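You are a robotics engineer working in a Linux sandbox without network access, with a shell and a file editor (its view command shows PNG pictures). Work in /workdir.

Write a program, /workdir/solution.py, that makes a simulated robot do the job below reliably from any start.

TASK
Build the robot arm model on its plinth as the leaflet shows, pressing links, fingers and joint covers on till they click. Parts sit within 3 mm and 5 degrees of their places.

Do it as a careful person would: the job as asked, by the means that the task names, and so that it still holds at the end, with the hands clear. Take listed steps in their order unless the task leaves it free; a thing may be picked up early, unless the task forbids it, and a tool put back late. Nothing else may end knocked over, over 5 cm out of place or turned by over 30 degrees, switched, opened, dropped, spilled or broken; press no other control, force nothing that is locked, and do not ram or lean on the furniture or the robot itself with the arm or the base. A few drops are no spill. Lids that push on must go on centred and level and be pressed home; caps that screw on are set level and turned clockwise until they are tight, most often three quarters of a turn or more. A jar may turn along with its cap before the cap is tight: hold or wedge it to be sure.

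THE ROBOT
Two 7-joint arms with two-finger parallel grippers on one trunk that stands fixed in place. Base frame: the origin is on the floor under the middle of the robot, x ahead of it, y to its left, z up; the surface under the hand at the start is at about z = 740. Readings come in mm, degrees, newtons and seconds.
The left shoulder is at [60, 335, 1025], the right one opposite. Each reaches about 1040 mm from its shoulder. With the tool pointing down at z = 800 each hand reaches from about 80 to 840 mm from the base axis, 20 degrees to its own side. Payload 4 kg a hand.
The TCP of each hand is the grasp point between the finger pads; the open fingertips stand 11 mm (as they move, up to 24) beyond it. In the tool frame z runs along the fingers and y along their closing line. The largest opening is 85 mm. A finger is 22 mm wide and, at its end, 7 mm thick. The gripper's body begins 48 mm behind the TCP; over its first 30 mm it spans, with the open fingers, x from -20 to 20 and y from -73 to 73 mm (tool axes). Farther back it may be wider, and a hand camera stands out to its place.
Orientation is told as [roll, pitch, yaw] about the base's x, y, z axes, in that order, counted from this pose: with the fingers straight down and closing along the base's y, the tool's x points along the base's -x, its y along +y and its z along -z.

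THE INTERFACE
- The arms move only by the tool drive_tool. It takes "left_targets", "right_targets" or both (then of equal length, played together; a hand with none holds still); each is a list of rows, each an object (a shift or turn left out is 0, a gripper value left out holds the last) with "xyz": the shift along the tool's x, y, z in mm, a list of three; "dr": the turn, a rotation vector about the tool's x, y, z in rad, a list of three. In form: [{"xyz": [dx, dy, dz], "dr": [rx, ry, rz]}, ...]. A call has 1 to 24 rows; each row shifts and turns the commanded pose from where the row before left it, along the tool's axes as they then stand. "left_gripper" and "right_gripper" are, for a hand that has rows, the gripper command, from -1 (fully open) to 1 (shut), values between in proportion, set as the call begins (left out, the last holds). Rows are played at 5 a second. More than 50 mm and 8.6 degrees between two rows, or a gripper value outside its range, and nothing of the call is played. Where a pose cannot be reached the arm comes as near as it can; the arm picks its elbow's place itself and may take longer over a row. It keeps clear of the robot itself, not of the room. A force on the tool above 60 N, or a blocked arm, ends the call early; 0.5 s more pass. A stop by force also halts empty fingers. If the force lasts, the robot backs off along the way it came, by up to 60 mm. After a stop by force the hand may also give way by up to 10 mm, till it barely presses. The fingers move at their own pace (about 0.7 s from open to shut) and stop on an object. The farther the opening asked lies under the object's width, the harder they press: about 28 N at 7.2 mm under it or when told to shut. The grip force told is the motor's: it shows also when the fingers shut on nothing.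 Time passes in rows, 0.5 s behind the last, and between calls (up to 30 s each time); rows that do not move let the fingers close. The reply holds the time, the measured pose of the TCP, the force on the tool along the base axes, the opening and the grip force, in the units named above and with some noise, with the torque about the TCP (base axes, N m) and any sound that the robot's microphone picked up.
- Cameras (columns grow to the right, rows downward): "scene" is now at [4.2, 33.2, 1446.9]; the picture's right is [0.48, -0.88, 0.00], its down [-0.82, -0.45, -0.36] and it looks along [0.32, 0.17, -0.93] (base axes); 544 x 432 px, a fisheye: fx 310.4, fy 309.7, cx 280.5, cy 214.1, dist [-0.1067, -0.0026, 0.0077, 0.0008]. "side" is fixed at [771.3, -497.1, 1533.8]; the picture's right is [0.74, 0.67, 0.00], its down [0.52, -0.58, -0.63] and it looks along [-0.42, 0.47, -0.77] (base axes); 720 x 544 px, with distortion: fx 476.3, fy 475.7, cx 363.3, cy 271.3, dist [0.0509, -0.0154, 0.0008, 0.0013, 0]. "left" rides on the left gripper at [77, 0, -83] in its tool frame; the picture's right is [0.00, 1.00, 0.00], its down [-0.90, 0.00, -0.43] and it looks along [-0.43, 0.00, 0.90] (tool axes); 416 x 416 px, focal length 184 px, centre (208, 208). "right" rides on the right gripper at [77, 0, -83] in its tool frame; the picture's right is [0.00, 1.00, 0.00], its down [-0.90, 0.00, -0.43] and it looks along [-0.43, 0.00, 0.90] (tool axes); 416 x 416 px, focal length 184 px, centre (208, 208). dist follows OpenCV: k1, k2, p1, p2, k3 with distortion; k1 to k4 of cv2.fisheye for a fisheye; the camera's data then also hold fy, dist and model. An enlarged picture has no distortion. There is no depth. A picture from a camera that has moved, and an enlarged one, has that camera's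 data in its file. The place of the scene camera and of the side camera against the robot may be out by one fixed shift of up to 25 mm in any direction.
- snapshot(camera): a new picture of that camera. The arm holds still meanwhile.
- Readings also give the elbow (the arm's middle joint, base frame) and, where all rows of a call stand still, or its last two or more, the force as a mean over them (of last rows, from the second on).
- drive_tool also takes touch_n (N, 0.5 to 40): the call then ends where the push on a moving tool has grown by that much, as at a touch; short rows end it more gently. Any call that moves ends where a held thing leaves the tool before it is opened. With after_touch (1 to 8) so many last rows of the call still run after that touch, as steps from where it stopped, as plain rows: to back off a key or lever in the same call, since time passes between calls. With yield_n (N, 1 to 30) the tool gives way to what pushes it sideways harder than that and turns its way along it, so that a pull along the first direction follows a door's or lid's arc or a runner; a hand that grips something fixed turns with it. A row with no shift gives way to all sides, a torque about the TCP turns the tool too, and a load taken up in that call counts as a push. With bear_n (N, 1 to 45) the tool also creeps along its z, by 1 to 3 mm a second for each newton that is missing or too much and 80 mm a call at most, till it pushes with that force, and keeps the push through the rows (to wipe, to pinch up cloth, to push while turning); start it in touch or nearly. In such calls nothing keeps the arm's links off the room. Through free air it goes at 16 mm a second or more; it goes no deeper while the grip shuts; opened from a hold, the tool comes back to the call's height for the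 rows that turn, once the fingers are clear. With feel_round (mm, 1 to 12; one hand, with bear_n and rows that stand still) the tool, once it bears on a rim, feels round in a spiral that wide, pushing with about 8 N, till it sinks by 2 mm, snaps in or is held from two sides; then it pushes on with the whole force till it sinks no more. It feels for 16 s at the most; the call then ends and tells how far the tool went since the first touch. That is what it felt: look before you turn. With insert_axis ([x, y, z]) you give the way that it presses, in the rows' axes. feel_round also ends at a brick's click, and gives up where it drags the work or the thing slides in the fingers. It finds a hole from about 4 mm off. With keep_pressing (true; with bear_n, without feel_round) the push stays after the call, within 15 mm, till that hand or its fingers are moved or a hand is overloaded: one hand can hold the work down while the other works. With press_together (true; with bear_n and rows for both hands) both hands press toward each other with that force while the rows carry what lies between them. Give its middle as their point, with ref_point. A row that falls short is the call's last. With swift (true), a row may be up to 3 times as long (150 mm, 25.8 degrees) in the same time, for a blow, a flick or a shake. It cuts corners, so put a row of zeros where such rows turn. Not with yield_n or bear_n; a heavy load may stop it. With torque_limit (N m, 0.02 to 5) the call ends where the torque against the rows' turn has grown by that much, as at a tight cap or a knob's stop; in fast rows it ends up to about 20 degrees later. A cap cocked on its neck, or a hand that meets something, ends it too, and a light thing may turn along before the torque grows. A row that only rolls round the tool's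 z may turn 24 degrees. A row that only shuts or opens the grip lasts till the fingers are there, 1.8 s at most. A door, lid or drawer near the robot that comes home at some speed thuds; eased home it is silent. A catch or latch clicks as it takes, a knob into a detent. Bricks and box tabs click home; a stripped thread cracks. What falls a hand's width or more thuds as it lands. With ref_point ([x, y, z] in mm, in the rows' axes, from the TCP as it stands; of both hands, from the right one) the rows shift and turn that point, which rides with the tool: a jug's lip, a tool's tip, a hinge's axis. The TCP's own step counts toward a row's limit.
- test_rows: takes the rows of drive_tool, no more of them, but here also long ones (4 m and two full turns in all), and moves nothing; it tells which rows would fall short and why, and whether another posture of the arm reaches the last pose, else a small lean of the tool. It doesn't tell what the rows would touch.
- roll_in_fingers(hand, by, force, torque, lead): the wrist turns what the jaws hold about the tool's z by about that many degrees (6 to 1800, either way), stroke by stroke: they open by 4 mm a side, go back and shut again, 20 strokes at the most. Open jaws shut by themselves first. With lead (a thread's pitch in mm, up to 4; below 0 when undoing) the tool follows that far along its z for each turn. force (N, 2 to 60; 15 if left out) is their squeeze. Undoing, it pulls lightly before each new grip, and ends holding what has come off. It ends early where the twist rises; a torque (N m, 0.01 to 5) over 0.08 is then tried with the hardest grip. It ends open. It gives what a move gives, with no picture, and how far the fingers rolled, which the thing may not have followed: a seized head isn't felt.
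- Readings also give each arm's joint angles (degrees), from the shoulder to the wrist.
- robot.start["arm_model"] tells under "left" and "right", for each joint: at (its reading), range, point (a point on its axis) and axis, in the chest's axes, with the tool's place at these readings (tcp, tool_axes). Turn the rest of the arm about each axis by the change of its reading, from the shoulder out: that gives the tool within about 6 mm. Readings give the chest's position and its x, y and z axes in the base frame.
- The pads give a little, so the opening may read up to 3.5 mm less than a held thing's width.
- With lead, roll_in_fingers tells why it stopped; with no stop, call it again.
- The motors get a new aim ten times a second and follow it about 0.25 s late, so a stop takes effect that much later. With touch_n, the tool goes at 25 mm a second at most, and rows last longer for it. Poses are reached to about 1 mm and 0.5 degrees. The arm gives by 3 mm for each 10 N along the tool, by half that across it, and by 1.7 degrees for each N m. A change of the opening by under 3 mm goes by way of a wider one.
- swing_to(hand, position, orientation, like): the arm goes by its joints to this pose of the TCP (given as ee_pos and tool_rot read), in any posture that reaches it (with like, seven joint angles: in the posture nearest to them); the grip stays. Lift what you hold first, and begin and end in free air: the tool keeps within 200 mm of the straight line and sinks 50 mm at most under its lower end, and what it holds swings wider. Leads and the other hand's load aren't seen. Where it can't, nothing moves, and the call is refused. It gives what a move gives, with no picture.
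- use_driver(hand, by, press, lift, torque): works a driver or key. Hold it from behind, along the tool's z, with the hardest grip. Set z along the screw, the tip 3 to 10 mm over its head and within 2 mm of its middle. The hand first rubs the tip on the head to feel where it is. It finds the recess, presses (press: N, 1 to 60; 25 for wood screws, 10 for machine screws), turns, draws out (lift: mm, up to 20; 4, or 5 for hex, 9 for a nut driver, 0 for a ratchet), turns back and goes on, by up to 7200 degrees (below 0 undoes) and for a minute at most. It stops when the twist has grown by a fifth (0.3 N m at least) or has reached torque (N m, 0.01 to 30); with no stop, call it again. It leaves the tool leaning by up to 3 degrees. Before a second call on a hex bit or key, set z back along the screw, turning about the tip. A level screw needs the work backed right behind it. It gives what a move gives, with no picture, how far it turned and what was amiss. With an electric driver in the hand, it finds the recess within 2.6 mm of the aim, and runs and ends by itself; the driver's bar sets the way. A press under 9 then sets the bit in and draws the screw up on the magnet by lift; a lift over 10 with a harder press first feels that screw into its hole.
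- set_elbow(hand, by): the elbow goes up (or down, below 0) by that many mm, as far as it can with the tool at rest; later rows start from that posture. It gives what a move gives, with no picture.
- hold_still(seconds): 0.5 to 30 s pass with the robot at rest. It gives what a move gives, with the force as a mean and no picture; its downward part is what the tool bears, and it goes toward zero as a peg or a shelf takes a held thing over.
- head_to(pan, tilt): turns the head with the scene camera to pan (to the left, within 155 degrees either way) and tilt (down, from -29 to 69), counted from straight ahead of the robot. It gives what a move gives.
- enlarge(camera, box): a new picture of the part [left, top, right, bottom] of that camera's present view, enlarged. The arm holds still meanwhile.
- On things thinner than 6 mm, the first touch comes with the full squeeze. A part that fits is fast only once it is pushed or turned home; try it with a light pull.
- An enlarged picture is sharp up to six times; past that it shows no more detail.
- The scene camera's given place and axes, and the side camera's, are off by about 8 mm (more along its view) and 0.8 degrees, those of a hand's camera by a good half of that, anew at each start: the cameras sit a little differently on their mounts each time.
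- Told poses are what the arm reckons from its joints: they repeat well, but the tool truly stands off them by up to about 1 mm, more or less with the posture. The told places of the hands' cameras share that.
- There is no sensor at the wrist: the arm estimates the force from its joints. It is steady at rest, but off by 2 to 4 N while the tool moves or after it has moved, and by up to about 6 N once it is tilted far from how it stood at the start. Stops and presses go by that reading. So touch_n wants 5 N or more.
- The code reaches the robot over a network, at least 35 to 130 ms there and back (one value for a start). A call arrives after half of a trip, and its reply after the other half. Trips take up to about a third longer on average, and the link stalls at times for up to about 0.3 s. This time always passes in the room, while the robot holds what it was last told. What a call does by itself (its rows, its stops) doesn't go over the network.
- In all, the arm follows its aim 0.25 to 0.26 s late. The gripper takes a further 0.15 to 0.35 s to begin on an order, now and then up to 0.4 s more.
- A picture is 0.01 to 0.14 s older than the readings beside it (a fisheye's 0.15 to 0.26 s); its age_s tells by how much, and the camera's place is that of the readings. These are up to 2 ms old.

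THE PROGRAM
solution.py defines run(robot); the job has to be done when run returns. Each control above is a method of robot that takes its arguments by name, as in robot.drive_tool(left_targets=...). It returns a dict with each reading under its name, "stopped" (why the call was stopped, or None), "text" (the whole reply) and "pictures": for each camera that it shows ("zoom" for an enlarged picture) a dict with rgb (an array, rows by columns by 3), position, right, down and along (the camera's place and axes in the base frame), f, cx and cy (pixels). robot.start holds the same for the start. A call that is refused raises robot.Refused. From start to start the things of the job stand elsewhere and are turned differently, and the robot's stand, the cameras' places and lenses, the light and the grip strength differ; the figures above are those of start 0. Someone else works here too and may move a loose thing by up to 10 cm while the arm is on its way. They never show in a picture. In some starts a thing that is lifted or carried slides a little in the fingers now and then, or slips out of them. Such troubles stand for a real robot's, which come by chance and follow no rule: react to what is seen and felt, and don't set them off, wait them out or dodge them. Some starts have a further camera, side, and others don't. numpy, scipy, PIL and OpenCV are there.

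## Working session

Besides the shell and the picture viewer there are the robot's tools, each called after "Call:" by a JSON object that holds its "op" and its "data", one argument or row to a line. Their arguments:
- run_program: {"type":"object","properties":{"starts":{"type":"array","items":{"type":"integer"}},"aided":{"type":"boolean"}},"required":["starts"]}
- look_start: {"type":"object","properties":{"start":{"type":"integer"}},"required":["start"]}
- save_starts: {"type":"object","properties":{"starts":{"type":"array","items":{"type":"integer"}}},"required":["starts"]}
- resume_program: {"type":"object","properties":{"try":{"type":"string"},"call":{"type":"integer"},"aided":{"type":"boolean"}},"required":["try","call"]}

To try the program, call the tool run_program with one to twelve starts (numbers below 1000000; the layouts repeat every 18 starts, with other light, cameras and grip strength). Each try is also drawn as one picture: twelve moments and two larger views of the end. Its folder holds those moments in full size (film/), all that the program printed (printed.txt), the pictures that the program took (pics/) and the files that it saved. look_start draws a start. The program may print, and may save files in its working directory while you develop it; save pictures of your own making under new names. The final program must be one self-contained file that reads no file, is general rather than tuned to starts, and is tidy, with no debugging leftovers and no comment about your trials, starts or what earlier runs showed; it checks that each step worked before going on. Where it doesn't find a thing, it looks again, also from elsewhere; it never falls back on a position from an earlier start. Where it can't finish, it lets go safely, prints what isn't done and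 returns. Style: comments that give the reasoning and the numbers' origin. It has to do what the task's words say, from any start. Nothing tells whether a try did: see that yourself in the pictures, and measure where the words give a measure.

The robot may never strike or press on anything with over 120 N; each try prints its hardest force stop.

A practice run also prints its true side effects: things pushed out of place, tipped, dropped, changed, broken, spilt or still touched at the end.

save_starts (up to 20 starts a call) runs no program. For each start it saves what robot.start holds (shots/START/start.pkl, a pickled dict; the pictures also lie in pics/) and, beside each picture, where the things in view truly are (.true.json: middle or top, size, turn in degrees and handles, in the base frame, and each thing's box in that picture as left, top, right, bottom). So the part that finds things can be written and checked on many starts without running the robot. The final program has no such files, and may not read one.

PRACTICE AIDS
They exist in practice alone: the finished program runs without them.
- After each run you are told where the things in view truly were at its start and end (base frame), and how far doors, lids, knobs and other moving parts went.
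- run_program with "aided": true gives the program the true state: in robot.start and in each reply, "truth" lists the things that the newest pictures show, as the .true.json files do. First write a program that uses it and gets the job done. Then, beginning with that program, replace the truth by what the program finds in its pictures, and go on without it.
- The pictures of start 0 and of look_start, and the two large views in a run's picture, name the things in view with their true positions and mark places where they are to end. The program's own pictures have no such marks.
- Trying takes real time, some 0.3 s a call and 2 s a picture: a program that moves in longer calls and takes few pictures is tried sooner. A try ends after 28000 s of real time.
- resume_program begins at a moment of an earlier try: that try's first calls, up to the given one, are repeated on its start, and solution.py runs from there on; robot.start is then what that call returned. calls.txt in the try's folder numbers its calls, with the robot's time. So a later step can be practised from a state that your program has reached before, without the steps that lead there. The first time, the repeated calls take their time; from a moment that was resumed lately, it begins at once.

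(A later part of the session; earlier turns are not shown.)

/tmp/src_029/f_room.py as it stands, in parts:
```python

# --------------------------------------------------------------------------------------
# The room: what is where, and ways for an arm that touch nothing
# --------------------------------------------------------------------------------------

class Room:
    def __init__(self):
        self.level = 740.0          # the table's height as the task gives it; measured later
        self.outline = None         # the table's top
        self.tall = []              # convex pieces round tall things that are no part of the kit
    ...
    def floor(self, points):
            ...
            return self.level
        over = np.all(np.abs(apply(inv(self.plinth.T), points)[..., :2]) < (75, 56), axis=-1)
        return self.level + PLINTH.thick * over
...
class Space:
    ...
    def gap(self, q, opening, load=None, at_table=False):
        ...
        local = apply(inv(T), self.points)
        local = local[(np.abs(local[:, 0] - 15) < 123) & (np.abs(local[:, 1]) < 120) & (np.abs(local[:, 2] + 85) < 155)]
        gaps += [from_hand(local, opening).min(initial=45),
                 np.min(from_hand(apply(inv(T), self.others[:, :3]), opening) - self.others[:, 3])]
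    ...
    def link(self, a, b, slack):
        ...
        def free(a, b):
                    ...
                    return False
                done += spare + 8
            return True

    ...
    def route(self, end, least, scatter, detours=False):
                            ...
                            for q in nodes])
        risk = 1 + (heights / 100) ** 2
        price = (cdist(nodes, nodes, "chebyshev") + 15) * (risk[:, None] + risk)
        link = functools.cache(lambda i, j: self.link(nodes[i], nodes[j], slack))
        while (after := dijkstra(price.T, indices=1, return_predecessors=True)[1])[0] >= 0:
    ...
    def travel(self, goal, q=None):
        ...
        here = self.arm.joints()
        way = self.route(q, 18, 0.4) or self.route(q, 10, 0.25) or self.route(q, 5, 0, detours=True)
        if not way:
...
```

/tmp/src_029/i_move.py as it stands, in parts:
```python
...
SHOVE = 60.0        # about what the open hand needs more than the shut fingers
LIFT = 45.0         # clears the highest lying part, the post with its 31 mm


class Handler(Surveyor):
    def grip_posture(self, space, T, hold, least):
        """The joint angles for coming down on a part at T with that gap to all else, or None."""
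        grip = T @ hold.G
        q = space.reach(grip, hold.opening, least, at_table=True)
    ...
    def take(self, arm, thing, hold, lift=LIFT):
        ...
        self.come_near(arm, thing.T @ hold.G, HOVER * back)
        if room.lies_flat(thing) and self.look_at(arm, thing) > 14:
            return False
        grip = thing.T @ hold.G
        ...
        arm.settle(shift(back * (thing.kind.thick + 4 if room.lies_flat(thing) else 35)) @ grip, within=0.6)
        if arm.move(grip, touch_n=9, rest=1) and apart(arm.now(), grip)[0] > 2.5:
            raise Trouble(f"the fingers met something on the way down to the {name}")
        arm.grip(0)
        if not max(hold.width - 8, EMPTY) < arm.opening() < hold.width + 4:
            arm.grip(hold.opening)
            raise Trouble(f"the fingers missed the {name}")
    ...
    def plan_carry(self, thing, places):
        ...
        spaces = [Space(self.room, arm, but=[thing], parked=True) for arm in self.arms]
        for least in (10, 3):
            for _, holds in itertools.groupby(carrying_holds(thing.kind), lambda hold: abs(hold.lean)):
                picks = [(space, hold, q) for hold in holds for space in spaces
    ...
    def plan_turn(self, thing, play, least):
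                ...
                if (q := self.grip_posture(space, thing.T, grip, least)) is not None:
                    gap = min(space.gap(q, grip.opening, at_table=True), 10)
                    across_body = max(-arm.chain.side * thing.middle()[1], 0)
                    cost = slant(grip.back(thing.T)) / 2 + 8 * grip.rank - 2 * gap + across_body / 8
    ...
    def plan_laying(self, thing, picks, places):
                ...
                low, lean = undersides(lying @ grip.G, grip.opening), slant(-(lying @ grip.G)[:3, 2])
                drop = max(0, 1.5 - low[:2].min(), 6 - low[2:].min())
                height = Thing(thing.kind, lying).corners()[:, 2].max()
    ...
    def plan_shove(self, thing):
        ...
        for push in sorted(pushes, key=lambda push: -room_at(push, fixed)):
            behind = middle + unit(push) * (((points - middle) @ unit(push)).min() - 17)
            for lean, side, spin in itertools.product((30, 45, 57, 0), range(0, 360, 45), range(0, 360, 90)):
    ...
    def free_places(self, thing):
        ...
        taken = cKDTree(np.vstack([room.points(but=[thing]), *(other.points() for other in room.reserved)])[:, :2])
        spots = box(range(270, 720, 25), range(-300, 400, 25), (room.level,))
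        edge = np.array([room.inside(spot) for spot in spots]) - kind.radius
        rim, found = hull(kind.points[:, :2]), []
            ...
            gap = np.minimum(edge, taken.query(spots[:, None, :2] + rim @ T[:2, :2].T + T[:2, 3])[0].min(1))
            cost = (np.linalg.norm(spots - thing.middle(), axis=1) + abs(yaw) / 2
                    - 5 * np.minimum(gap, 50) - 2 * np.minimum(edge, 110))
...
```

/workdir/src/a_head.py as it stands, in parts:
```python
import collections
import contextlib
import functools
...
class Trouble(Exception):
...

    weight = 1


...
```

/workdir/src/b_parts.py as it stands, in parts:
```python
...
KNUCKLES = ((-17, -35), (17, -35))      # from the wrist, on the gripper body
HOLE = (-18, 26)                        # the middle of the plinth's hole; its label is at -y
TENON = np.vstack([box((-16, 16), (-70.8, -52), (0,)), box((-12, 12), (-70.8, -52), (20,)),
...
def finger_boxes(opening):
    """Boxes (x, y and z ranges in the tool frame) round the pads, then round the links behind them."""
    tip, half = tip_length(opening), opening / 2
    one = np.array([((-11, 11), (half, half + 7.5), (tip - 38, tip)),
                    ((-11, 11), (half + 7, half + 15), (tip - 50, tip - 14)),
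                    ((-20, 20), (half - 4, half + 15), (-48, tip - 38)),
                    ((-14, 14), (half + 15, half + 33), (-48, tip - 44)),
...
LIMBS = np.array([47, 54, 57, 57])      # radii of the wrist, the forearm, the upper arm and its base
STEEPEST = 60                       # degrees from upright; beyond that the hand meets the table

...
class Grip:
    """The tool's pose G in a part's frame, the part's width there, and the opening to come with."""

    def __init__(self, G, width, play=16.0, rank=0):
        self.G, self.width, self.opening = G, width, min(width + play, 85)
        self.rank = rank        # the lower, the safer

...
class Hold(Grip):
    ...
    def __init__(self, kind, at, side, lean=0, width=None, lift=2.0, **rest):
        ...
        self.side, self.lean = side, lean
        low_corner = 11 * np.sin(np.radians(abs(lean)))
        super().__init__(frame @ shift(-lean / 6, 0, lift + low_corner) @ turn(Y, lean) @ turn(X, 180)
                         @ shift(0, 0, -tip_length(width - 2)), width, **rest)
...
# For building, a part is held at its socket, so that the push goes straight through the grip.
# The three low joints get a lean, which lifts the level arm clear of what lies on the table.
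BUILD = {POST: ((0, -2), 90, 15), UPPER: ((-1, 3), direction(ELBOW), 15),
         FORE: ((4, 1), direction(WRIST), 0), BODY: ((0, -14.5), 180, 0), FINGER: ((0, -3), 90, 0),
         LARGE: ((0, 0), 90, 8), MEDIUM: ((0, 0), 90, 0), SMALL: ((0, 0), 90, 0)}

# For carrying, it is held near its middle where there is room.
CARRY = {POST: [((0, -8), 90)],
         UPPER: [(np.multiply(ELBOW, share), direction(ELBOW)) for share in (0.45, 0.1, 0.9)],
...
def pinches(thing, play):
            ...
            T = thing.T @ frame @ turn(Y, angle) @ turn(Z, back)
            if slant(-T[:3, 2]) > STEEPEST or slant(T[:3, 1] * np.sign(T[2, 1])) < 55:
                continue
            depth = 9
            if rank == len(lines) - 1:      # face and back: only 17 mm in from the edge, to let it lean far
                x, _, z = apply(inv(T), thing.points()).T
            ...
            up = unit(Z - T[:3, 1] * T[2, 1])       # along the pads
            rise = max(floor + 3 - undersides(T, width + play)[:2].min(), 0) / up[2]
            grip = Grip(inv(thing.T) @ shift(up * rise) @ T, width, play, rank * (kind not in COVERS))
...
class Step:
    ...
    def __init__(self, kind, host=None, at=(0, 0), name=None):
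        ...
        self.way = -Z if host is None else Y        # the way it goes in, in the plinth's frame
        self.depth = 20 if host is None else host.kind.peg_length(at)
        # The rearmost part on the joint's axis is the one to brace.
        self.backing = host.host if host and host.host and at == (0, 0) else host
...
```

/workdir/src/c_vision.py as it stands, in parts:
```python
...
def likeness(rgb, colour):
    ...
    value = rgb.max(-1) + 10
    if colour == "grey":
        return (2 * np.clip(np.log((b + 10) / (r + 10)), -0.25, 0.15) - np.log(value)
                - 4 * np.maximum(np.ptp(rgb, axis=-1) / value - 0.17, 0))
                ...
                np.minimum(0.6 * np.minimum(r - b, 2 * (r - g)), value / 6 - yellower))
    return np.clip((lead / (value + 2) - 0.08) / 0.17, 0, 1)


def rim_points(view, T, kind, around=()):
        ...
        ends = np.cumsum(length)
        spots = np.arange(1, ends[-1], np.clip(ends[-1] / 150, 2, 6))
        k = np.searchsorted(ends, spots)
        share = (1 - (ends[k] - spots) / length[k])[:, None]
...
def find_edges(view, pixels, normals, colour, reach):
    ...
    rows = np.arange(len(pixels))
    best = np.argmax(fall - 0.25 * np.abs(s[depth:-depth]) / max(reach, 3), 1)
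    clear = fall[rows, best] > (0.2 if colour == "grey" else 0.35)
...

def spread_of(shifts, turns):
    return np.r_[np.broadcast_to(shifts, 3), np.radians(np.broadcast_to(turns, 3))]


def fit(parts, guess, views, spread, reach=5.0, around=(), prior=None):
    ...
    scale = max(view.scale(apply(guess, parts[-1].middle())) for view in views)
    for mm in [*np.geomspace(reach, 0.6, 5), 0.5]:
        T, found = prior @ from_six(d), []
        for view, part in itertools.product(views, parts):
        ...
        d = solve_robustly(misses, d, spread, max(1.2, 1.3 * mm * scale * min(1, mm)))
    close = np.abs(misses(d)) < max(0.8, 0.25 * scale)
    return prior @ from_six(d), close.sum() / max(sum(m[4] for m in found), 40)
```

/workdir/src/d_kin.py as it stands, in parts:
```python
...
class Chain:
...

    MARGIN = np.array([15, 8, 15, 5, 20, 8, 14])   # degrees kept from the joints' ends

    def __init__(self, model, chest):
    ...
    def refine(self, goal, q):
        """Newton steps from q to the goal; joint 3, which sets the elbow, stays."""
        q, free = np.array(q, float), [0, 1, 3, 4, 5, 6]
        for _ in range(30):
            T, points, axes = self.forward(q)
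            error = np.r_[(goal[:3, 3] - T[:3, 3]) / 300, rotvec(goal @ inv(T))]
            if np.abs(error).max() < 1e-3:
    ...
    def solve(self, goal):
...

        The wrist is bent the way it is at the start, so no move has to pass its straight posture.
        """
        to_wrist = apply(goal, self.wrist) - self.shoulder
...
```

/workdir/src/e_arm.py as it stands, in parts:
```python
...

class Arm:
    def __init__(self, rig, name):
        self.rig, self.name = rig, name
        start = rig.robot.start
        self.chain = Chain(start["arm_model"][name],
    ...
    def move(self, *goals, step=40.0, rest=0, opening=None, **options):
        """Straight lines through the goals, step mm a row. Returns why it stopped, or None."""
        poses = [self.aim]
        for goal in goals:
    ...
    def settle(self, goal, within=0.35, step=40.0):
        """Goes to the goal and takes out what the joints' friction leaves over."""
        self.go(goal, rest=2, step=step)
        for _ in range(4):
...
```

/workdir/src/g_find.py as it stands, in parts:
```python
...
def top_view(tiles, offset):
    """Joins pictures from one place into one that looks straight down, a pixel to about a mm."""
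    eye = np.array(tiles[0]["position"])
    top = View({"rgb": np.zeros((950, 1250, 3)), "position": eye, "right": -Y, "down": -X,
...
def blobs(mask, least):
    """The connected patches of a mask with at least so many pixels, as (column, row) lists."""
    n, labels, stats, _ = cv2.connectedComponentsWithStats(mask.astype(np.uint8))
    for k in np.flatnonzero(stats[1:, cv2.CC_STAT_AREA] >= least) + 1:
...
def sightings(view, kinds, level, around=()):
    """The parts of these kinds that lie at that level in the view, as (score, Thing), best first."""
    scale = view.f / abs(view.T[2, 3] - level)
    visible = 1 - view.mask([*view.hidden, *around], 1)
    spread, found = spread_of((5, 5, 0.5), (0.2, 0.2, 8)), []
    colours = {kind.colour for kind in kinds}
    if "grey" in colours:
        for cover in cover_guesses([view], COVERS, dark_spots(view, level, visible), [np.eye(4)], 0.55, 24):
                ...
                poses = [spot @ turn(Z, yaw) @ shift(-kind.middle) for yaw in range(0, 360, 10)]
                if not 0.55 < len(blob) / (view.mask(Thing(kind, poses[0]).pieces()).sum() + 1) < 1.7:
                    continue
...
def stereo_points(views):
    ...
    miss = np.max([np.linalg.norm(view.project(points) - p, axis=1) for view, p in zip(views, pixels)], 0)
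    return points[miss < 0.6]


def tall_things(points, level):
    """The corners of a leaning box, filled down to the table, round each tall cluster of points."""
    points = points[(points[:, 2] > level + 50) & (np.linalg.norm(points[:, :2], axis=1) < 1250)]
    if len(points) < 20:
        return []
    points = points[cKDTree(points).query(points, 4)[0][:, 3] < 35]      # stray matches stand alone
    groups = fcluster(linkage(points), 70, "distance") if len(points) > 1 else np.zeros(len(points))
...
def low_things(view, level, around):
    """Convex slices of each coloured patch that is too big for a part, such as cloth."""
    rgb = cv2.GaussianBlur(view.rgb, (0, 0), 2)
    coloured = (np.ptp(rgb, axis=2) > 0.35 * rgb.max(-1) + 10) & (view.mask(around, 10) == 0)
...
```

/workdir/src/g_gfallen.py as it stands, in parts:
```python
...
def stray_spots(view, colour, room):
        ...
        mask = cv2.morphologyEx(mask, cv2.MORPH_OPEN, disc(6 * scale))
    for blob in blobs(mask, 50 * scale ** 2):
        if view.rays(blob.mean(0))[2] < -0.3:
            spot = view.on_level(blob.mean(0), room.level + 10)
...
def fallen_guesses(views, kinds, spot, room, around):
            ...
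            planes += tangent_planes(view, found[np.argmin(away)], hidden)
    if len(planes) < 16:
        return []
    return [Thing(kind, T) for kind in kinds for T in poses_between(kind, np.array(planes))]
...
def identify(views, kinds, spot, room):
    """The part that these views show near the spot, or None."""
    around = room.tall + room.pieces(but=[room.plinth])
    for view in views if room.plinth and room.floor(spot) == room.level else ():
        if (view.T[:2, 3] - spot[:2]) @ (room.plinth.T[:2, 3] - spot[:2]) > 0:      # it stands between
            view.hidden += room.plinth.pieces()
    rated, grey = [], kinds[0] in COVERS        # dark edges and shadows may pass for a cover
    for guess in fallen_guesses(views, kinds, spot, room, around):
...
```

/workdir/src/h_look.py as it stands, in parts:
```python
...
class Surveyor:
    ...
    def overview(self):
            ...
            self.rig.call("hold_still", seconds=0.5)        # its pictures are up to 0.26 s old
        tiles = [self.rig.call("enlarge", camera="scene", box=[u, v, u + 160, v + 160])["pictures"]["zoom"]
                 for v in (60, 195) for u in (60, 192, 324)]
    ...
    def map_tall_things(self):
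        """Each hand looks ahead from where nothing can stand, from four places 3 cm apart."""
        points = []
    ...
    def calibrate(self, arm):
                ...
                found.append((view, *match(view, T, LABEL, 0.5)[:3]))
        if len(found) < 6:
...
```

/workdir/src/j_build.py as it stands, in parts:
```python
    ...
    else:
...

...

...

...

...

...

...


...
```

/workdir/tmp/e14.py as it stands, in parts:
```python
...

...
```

View /workdir/tmp/m.png

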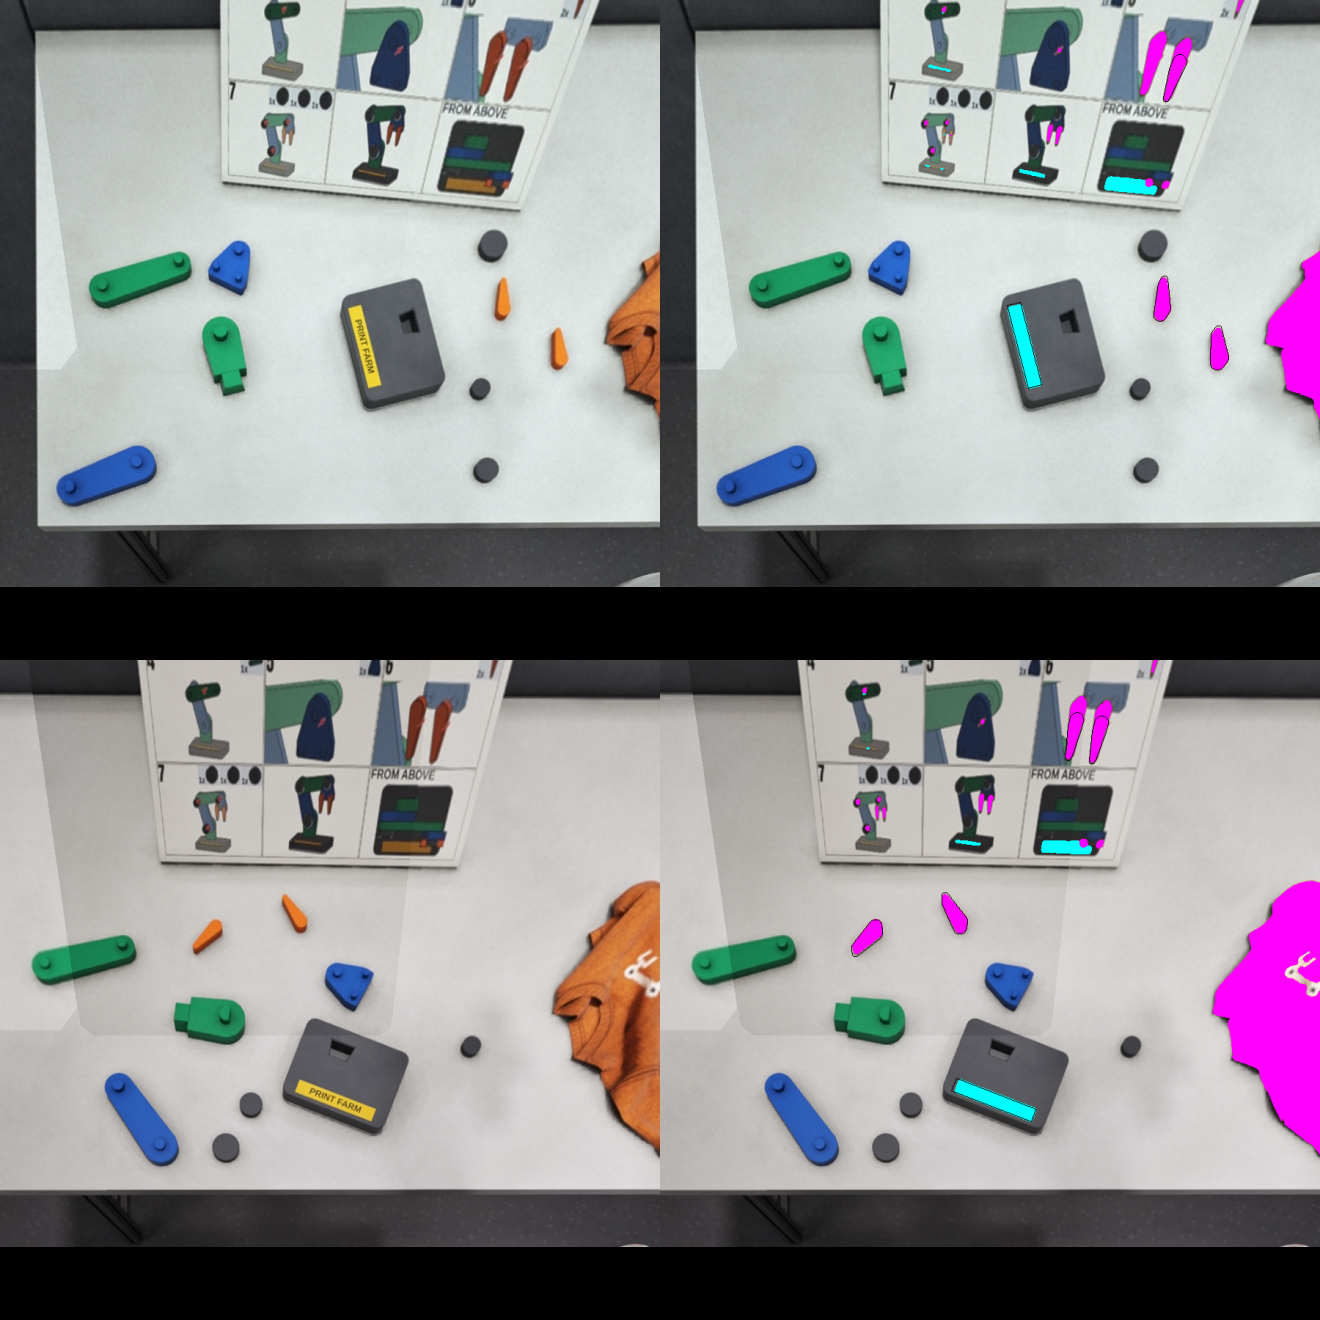

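```bash
cd /workdir; ./final.sh; cat > tmp/lint.py <<'EOF'
import ast,re,collections
src=open('/workdir/solution.py').read(); tree=ast.parse(src)
words=collections.Counter(re.findall(r'\w+',src))
for n in ast.walk(tree):
    names=[]
    if isinstance(n,(ast.FunctionDef,ast.ClassDef)): names=[n.name]
    elif isinstance(n,(ast.Import,ast.ImportFrom)): names=[a.asname or a.name for a in n.names]
    elif isinstance(n,ast.Attribute) and isinstance(n.ctx,ast.Store): names=[n.attr]
    for x in names:
        if words[x]<2: print('unused',x,n.lineno)
    if isinstance(n,ast.FunctionDef):
        st={m.id for m in ast.walk(n) if isinstance(m,ast.Name) and isinstance(m.ctx,ast.Store)}|{a.arg for a in n.args.args}
        ld={m.id for m in ast.walk(n) if isinstance(m,ast.Name) and isinstance(m.ctx,ast.Load)}
        for x in st-ld-{'_','self'}: print('unused local',x,n.name)
for n in tree.body:
    if isinstance(n,ast.Assign):
        for t in ast.walk(n.targets[0]):
            if isinstance(t,ast.Name) and words[t.id]<2: print('unused const',t.id)
L=src.split('\n')
print('long',[(i+1,len(l)) for i,l in enumerate(L) if len(l)>120], sum(len(l)>110 for l in L))
print('triple blank',[i for i in range(len(L)-2) if not(L[i] or L[i+1] or L[i+2])])
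print('no 2 blanks',[i+1 for i in range(2,len(L)) if L[i].startswith('# ---') and not L[i-1].startswith('#') and (L[i-1] or L[i-2])])
print([l for l in L if re.search(r'\blog\(|DEV|\bshow\(|trial|start \d|run \d',l)])
EOF
python3 tmp/lint.py
```

```text
  2277  14240 114437 solution.py
unused local n blobs
unused run 2265
unused local T back
long [(1974, 122)] 32
triple blank [764]
no 2 blanks [567, 641]
['        return (2 * np.clip(np.log((b + 10) / (r + 10)), -0.25, 0.15) - np.log(value)', '    darker = np.log(np.median(value[-1]) / np.percentile(value[:-1], 15))']
```

```bash
cd /workdir; cat > tmp/e15.py <<'EOF'
from ed import *
sub('a_head','import collections\n','''"""Builds the robot arm model on its plinth, in the leaflet's order.

1. The head camera maps the table and the hand cameras map what stands tall on it. They are then
   calibrated on the plinth's label: they sit some 5 mm off, and a peg has under 1 mm of play.
2. The plinth is slid in between the arms, with its label toward the left hand.
3. The left hand takes each part, measures it in the fingers together with its seat, and presses it
   on till it clicks, while the right hand backs the joint. A picture then has to show it in place.
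4. The finished model is looked over, and both hands are parked.

A step that fails raises Trouble. The hands then draw back, the table is looked over anew, a fallen
part is found and laid flat, and the work goes on from there.

Lengths are in mm, angles in degrees and forces in N; poses are in the base frame unless told otherwise.
"""

import collections
''')
sub('a_head','''    weight = 1
''','''    weight = 1      # how much of the program's patience it uses up
''')
# parts
sub('b_parts','''    """Boxes (x, y and z ranges in the tool frame) round the pads, then round the links behind them."""
''','''    """Boxes (x, y and z ranges in the tool frame) round the pads, then round the links behind them.

    The pads and the body's front are as the task gives them; the links are as the pictures show.
    """
''')
sub('b_parts','''STEEPEST = 60                       # degrees''','''STEEPEST = 60                           # degrees''')
sub('b_parts','''    """The tool's pose G in a part's frame, the part's width there, and the opening to come with."""
''','''    """The tool's pose G in a part's frame, the part's width there, and the opening to come with.

    A play of 8 mm a side takes up what a camera's word and the arm are off by, with room to spare.
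    """
''')
sub('b_parts','''        low_corner = 11 * np.sin(np.radians(abs(lean)))
''','''        low_corner = 11 * np.sin(np.radians(abs(lean)))     # of a pad that is 22 mm wide
        # The tips go lean / 6 mm past the point, which keeps the pads' middles on it.
''')
sub('b_parts','''# The three low joints get a lean, which lifts the level arm clear of what lies on the table.
''','''# The three low joints get a lean, which lifts the level arm clear of what lies on the table.
# Each entry is (point, side, lean), as Hold takes them.
''')
sub('b_parts','''# For carrying, it is held near its middle where there is room.
''','''# For carrying, it is held near its middle where there is room; each entry is (point, side).
''')
sub('b_parts','''            if slant(-T[:3, 2]) > STEEPEST or slant(T[:3, 1] * np.sign(T[2, 1])) < 55:
                continue
            depth = 9
''','''            # The closing line has to be fairly level, since no finger gets under a part.
            if slant(-T[:3, 2]) > STEEPEST or slant(T[:3, 1] * np.sign(T[2, 1])) < 55:
                continue
            depth = 9       # of the tips past the line: the pads then bear on it with their full width
''')
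sub('b_parts','''            rise = max(floor + 3 - undersides''','''            # The pads stay 3 mm over the floor; raised by more than half their width, they would miss.
            rise = max(floor + 3 - undersides''')
sub('b_parts','''        self.depth = 20 if host is None else host.kind.peg_length(at)
''','''        self.depth = 20 if host is None else host.kind.peg_length(at)       # of the tenon or the peg
''')
# vision
sub('c_vision','''    return np.clip((lead / (value + 2) - 0.08) / 0.17, 0, 1)
''','''    # A colour cast gives a lead of up to 8 % of the brightness, a part's colour 25 % or more.
    return np.clip((lead / (value + 2) - 0.08) / 0.17, 0, 1)
''')
sub('c_vision','''        spots = np.arange(1, ends[-1], np.clip(ends[-1] / 150, 2, 6))
''','''        spots = np.arange(1, ends[-1], np.clip(ends[-1] / 150, 2, 6))       # about 150, 2 to 6 px apart
''')
sub('c_vision','''    best = np.argmax(fall''','''    # Of two like edges the nearer one wins. An edge is a fall by a third of the colour's scale, or
    # for grey by a fifth of the brightness, which is well over the pictures' grain.
    best = np.argmax(fall''')
sub('c_vision','''def spread_of(shifts, turns):
''','''def spread_of(shifts, turns):
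    """The spread of a pose's six numbers, from mm along and degrees about its axes."""
''')
sub('c_vision','''    for mm in [*np.geomspace(reach, 0.6, 5), 0.5]:
''','''    for mm in [*np.geomspace(reach, 0.6, 5), 0.5]:      # edges are sought ever closer to the outline
''')
sub('c_vision','''    close = np.abs(misses(d)) < max(0.8, 0.25 * scale)
''','''    # On an edge means within a quarter mm or 0.8 px; a rim of under 40 points proves little.
    close = np.abs(misses(d)) < max(0.8, 0.25 * scale)
''')
sub('d_kin','''
# --------------------------------------------------------------------------------------
# The arms' kinematics''','''

# --------------------------------------------------------------------------------------
# The arms' kinematics''')
sub('d_kin','''    MARGIN = np.array([15, 8, 15, 5, 20, 8, 14])   # degrees kept from the joints' ends
''','''    # Degrees kept from the joints' ends; more for the joints that turn when the arm shifts its elbow.
    MARGIN = np.array([15, 8, 15, 5, 20, 8, 14])
''')
sub('d_kin','''        """Newton steps from q to the goal; joint 3, which sets the elbow, stays."""
''','''        """Newton steps from q to the goal; joint 3, which sets the elbow, stays.

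        A radian counts as 300 mm, about the hand's length; so it ends within 0.3 mm and 0.06 degrees.
        """
''')
sub('d_kin','''        The wrist is bent the way it is at the start, so no move has to pass its straight posture.
''','''        The wrist is always bent the same way, so no move has to pass its straight posture. It stays
        18 degrees and the elbow 25 degrees from straight, where small moves would whirl the joints.
''')
sub('e_arm','''
# --------------------------------------------------------------------------------------
# Moving an arm''','''

# --------------------------------------------------------------------------------------
# Moving an arm''')
sub('e_arm','''class Arm:
''','''class Arm:
    """An arm with its gripper and its camera."""

''')
sub('e_arm','''        """Straight lines through the goals, step mm a row. Returns why it stopped, or None."""
''','''        """Straight lines through the goals, then rest rows that stand still. Returns why it stopped, or None.

        A row is step mm and 8 degrees at most, and a call 24 rows: within drive_tool's limits.
        """
''')
sub('e_arm','''        """Goes to the goal and takes out what the joints' friction leaves over."""
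''','''        """Goes to the goal and takes out the 1 mm and 0.5 degrees that the joints' friction leaves over."""
''')
# room
sub('f_room','''class Room:
''','''class Room:
    """What is known about the table and the things on it."""

''')
sub('f_room','''        over = np.all(np.abs(apply(inv(self.plinth.T), points)[..., :2]) < (75, 56), axis=-1)''','''        over = np.all(np.abs(apply(inv(self.plinth.T), points)[..., :2]) < FOOTPRINT, axis=-1)''')
sub('b_parts','''HOLE = (-18, 26) ''','''FOOTPRINT = np.array([75, 56])          # half the plinth's length and width
HOLE = (-18, 26) ''')
sub('j_build','''for T in way]) - (75, 56)''','''for T in way]) - FOOTPRINT''')
sub('j_build','''on_table = min(map(room.inside, apply(T, box((-75, 75), (-56, 56), (0,))))) > 30''','''on_table = min(map(room.inside, apply(T, PLINTH.corners[::8]))) > 30''')
sub('f_room','''        local = local[(np.abs(local[:, 0] - 15) < 123) & (np.abs(local[:, 1]) < 120) & (np.abs(local[:, 2] + 85) < 155)]
''','''        local = local[np.all(np.abs(local - (15, 0, -85)) < (123, 120, 155), axis=1)]      # the hand and 45 mm
''')
sub('f_room','''                done += spare + 8
''','''                done += spare + 8       # nothing comes nearer by more than it moves
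''')
sub('f_room','''        risk = 1 + (heights / 100) ** 2
        price''','''        risk = 1 + (heights / 100) ** 2
        # Time goes by the joint that turns most; a stop costs as much as 15 degrees.
        price''')
sub('f_room','''        way = self.route(q, 18, 0.4)''','''        # 18 mm cover what a swing strays from the planned way; less has to do only in a tight place.
        way = self.route(q, 18, 0.4)''')
sub('g_find','''

# --------------------------------------------------------------------------------------
# Finding things in pictures''','''

# --------------------------------------------------------------------------------------
# Finding things in pictures''')
f='/workdir/src/f_room.py'; s=open(f).read().rstrip('\n')+'\n'; open(f,'w').write(s)
sub('g_find','''    """Joins pictures from one place into one that looks straight down, a pixel to about a mm."""
''','''    """Joins pictures from one place into one that looks straight down.

    The head is some 700 mm over the table, so a pixel is about a mm and the arms' reach is covered.
    """
''')
sub('g_find','n, labels, stats, _ =','_, labels, stats, _ =')
sub('g_find','''    if colour == "grey":
        mask = like > cv2''','''    if colour == "grey":        # 50 mm is wider than any cover
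        mask = like > cv2''')
sub('g_find','''    """The parts of these kinds that lie at that level in the view, as (score, Thing), best first."""
''','''    """The parts of these kinds that lie at that level in the view, as (score, Thing), best first.

    The score is 1 less the shares of the rim and of the silhouette that do not fit; a cover has no
    silhouette to go by and loses a quarter. A clear view of a part gives 0.7 or more.
    """
''')
sub('g_find','''                if not 0.55 < len(blob)''','''                # Seen from the side, a part's area changes by up to a half as it turns.
                if not 0.55 < len(blob)''')
sub('g_find','''    return points[miss < 0.6]
''','''    return points[miss < 0.6]       # px; a corner that was followed rightly fits all the views
''')
sub('g_find','''    """The corners of a leaning box, filled down to the table, round each tall cluster of points."""
''','''    """The corners of a leaning box, filled down to the table, round each tall cluster of points.

    What is under 50 mm high is a part or cloth, and what is 1250 mm away is out of reach.
    """
''')
sub('g_find','''    """Convex slices of each coloured patch that is too big for a part, such as cloth."""
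''','''    """Convex slices of each coloured patch that is too big for a part (9000 square mm), such as cloth."""
''')
sub('g_gfallen','''    for blob in blobs(mask, 50 * scale ** 2):
''','''    # A part shows between 50 and 8500 square mm, and beyond 960 mm no hand would get at it.
    for blob in blobs(mask, 50 * scale ** 2):
''')
sub('g_gfallen','''    if len(planes) < 16:
''','''    if len(planes) < 16:        # less than one whole outline
''')
sub('g_gfallen','''    """The part that these views show near the spot, or None."""
''','''    """The part that these views show near the spot, or None.

    A pose is rated by the share of its rim that fits. Where outlines leave a choice, the pegs or the
    socket decide it, and whether the part could stay that way; each counts for up to a fifth.
    """
''')
# look
sub('h_look','''        tiles = [self.rig.call''','''        # Boxes of 160 px are about three times enlarged, and take in the table from edge to edge.
        tiles = [self.rig.call''')
sub('h_look','''        """Each hand looks ahead from where nothing can stand, from four places 3 cm apart."""''','''        """Each hand looks ahead from high over the table, from four places 3 cm apart."""''')
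sub('h_look','''        if len(found) < 6:
''','''        if len(found) < 6:          # of eight; fewer would not tell the camera's turn from its shift
''')
sub('h_look','''            if score > 0.6 and np.linalg.norm(offset) < 70:
''','''            if score > 0.6 and np.linalg.norm(offset) < 70:     # twice the task's 25 + 8 mm
''')
sub('h_look','''        if score > 0.45:
            room.plinth.T''','''        if score > 0.45:        # shadows take up to a third off a true fit
            room.plinth.T''')
# move
sub('i_move','''class Handler(Surveyor):
''','''class Handler(Surveyor):
    """Moves parts about the table."""

''')
sub('i_move','''LIFT = 45.0 ''','''TOUCH = 9           # N; the force reading is off by up to 6 N while the tool moves
LIFT = 45.0 ''')
f='/workdir/src/i_move.py'; s=open(f).read().replace('touch_n=9','touch_n=TOUCH'); open(f,'w').write(s)
sub('i_move','''        if room.lies_flat(thing) and self.look_at(arm, thing) > 14:
''','''        if room.lies_flat(thing) and self.look_at(arm, thing) > 14:     # more than the plan has room for
''')
sub('i_move','''        if not max(hold.width - 8, EMPTY) < arm.opening() < hold.width + 4:
''','''        if not max(hold.width - 8, EMPTY) < arm.opening() < hold.width + 4:     # the pads give 3.5 mm
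''')
sub('i_move','''        for least in (10, 3):
''','''        for least in (10, 3):       # a roomy grip if there is one, else a tight one
''')
sub('i_move','''                    gap = min(space.gap(q, grip.opening, at_table=True), 10)
''','''                    # Best is an upright hand at the part's middle, with room, on its own side.
                    gap = min(space.gap(q, grip.opening, at_table=True), 10)
''')
sub('i_move','''                drop = max(0, 1.5''','''                # The pads stay 1.5 mm and the rest of the hand 6 mm over the table; the part drops the rest.
                drop = max(0, 1.5''')
sub('i_move','''            behind = middle +''','''            # 17 mm: half the diagonal of the shut tips, and 4 mm of play.
            behind = middle +''')
sub('i_move','''        spots = box(range(270, 720, 25), range(-300, 400, 25), (room.level,))
''','''        spots = box(range(270, 720, 25), range(-300, 400, 25), (room.level,))       # in reach of a hand
''')
sub('i_move','''            cost = (np.linalg.norm(spots''','''            # An open finger needs 18 mm beside a part; more than 50 mm, or 110 from the edge, gains nothing.
            cost = (np.linalg.norm(spots''')
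# build
sub('j_build','''    else:
        away = (12''','''    else:       # far enough to pass the pegs, and aside by more than the fingers hide
        away = (12''')
sub('j_build','''class Builder(Handler):
''','''class Builder(Handler):
    """Does the job."""

''')
sub('j_build','''                sites.append((np.hypot(x - 510, 0.6 * (y + 10)) + 4 * abs(yaw - 180) + 50 * len(self.in_the_way(way)), T))
''','''                # Level hands have the most room about 510 mm ahead; each part in the way costs a carry.
                cost = np.hypot(x - 510, 0.6 * (y + 10)) + 4 * abs(yaw - 180) + 50 * len(self.in_the_way(way))
                sites.append((cost, T))
''')
sub('j_build','''    def set_up_plinth(self):
''','''    def set_up_plinth(self):
        """Clears the plinth's way and slides it to the site, within the 12 mm that workable leaves."""
''')
sub('j_build','''    def clear_site(self):
''','''    def clear_site(self):
        """Moves away the parts that the model would shut in."""
''')
sub('j_build','''        for depth in [step.depth / 2 + 3,''','''        # The arm gives 3 mm for 10 N, so a step of 1.5 mm adds 5 N at most.
        for depth in [step.depth / 2 + 3,''')
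sub('j_build','''    def draw_back(self, step):
''','''    def draw_back(self, step):
        """The presser leaves the part while the joint is still backed, then goes where it sees it."""
''')
sub('j_build','''    def build(self, step):
''','''    def build(self, step):
        """One step of the leaflet: up to four presses, each after a new look, and then the proof."""
''')
between('j_build','''def run(robot):''',None,'''PATIENCE = 18       # troubles at any one step; far more than chance brings, so it is a dead end


def run(robot):
    builder = Builder(robot)
    troubles = collections.Counter()        # by the number of steps that were done
    while max(troubles.values(), default=0) < PATIENCE:
        try:
            builder.work()
            print("The model is built.")
            return
        except Exception as trouble:        # a refused call or a fit that broke down, too: look again
            troubles[len(builder.room.built)] += getattr(trouble, "weight", 3)
            print(f"Starting anew after {len(builder.room.built)} parts: {trouble}")
    builder.give_up()
    print("Not done:", ", ".join(step.name for step in builder.room.to_do()) or "the last check")
''')
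between('j_build','''    def give_up(self):''','''

PATIENCE''','''    def give_up(self):
        """Lets go of whatever is held, on the table, and takes the hands away."""
        with contextlib.suppress(Exception):
            self.recover()
        for arm in filter(lambda arm: arm.load, self.arms):     # no place was found: straight down
            arm.move(shift(0, 0, self.room.level - arm.aim[2, 3]) @ arm.aim, touch_n=TOUCH)
            arm.grip(arm.hold.opening)
            arm.load = None
            arm.move(arm.aim @ shift(0, 0, -60), touch_n=15)
        for arm in self.arms:
            with contextlib.suppress(Exception):
                self.park(arm)
''')
EOF
cd tmp; python3 e15.py; cd ..; ./final.sh; python3 tmp/lint.py; python3 -c "
from lib import *
print(len(PLINTH.corners), np.abs(PLINTH.corners[::8]).max(0))"
```

```text
  2360  15342 120150 solution.py
unused run 2348
unused local T back
long [] 31
triple blank [807]
no 2 blanks []
['        return (2 * np.clip(np.log((b + 10) / (r + 10)), -0.25, 0.15) - np.log(value)', '    darker = np.log(np.median(value[-1]) / np.percentile(value[:-1], 15))']
208 [75. 56. 26.]
```

```bash
cd /workdir; sed -n 803,812p solution.py | cut -c1-80; head -4 src/g_find.py | cat -A | cut -c1-40; python3 - <<'EOF'
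import glob
for f in sorted(glob.glob('/workdir/src/[b-y]_*.py')):
    s=open(f).read(); open(f,'w').write('\n\n'+s.strip('\n')+'\n')
f='/workdir/src/a_head.py'; s=open(f).read(); open(f,'w').write(s.rstrip('\n')+'\n')
EOF
./final.sh; python3 tmp/lint.py | head -5; export OMP_NUM_THREADS=1; python3 kin.py 0 9 | cut -c1-120; ./mk.sh tmp/x.py; cp -r src /tmp/src_030
```

```text
    def call(self, control, **arguments):
        reply = getattr(self.robot, control)(**arguments)
        self.reading.update(reply)
        self.heard += " " + str(reply.get("heard") or "")
        return reply



# ------------------------------------------------------------------------------
# The room: what is where, and ways for an arm that touch nothing
$
$
# --------------------------------------
# Finding things in pictures$
  2359  15342 120149 solution.py
unused run 2347
unused local T back
long [] 31
triple blank []
no 2 blanks []
0 ok cpu 26 [519.99 -10.  ] takes 12 t 720 | first 13 s: h mean 58 max 204, edge<45+.4h 0.01 min 60, near plinth 0.04 0 
9 ok cpu 27 [559.99  10.  ] takes 14 t 774 | first 13 s: h mean 63 max 244, edge<45+.4h 0.00 min 65, near plinth 0.07 0 
```

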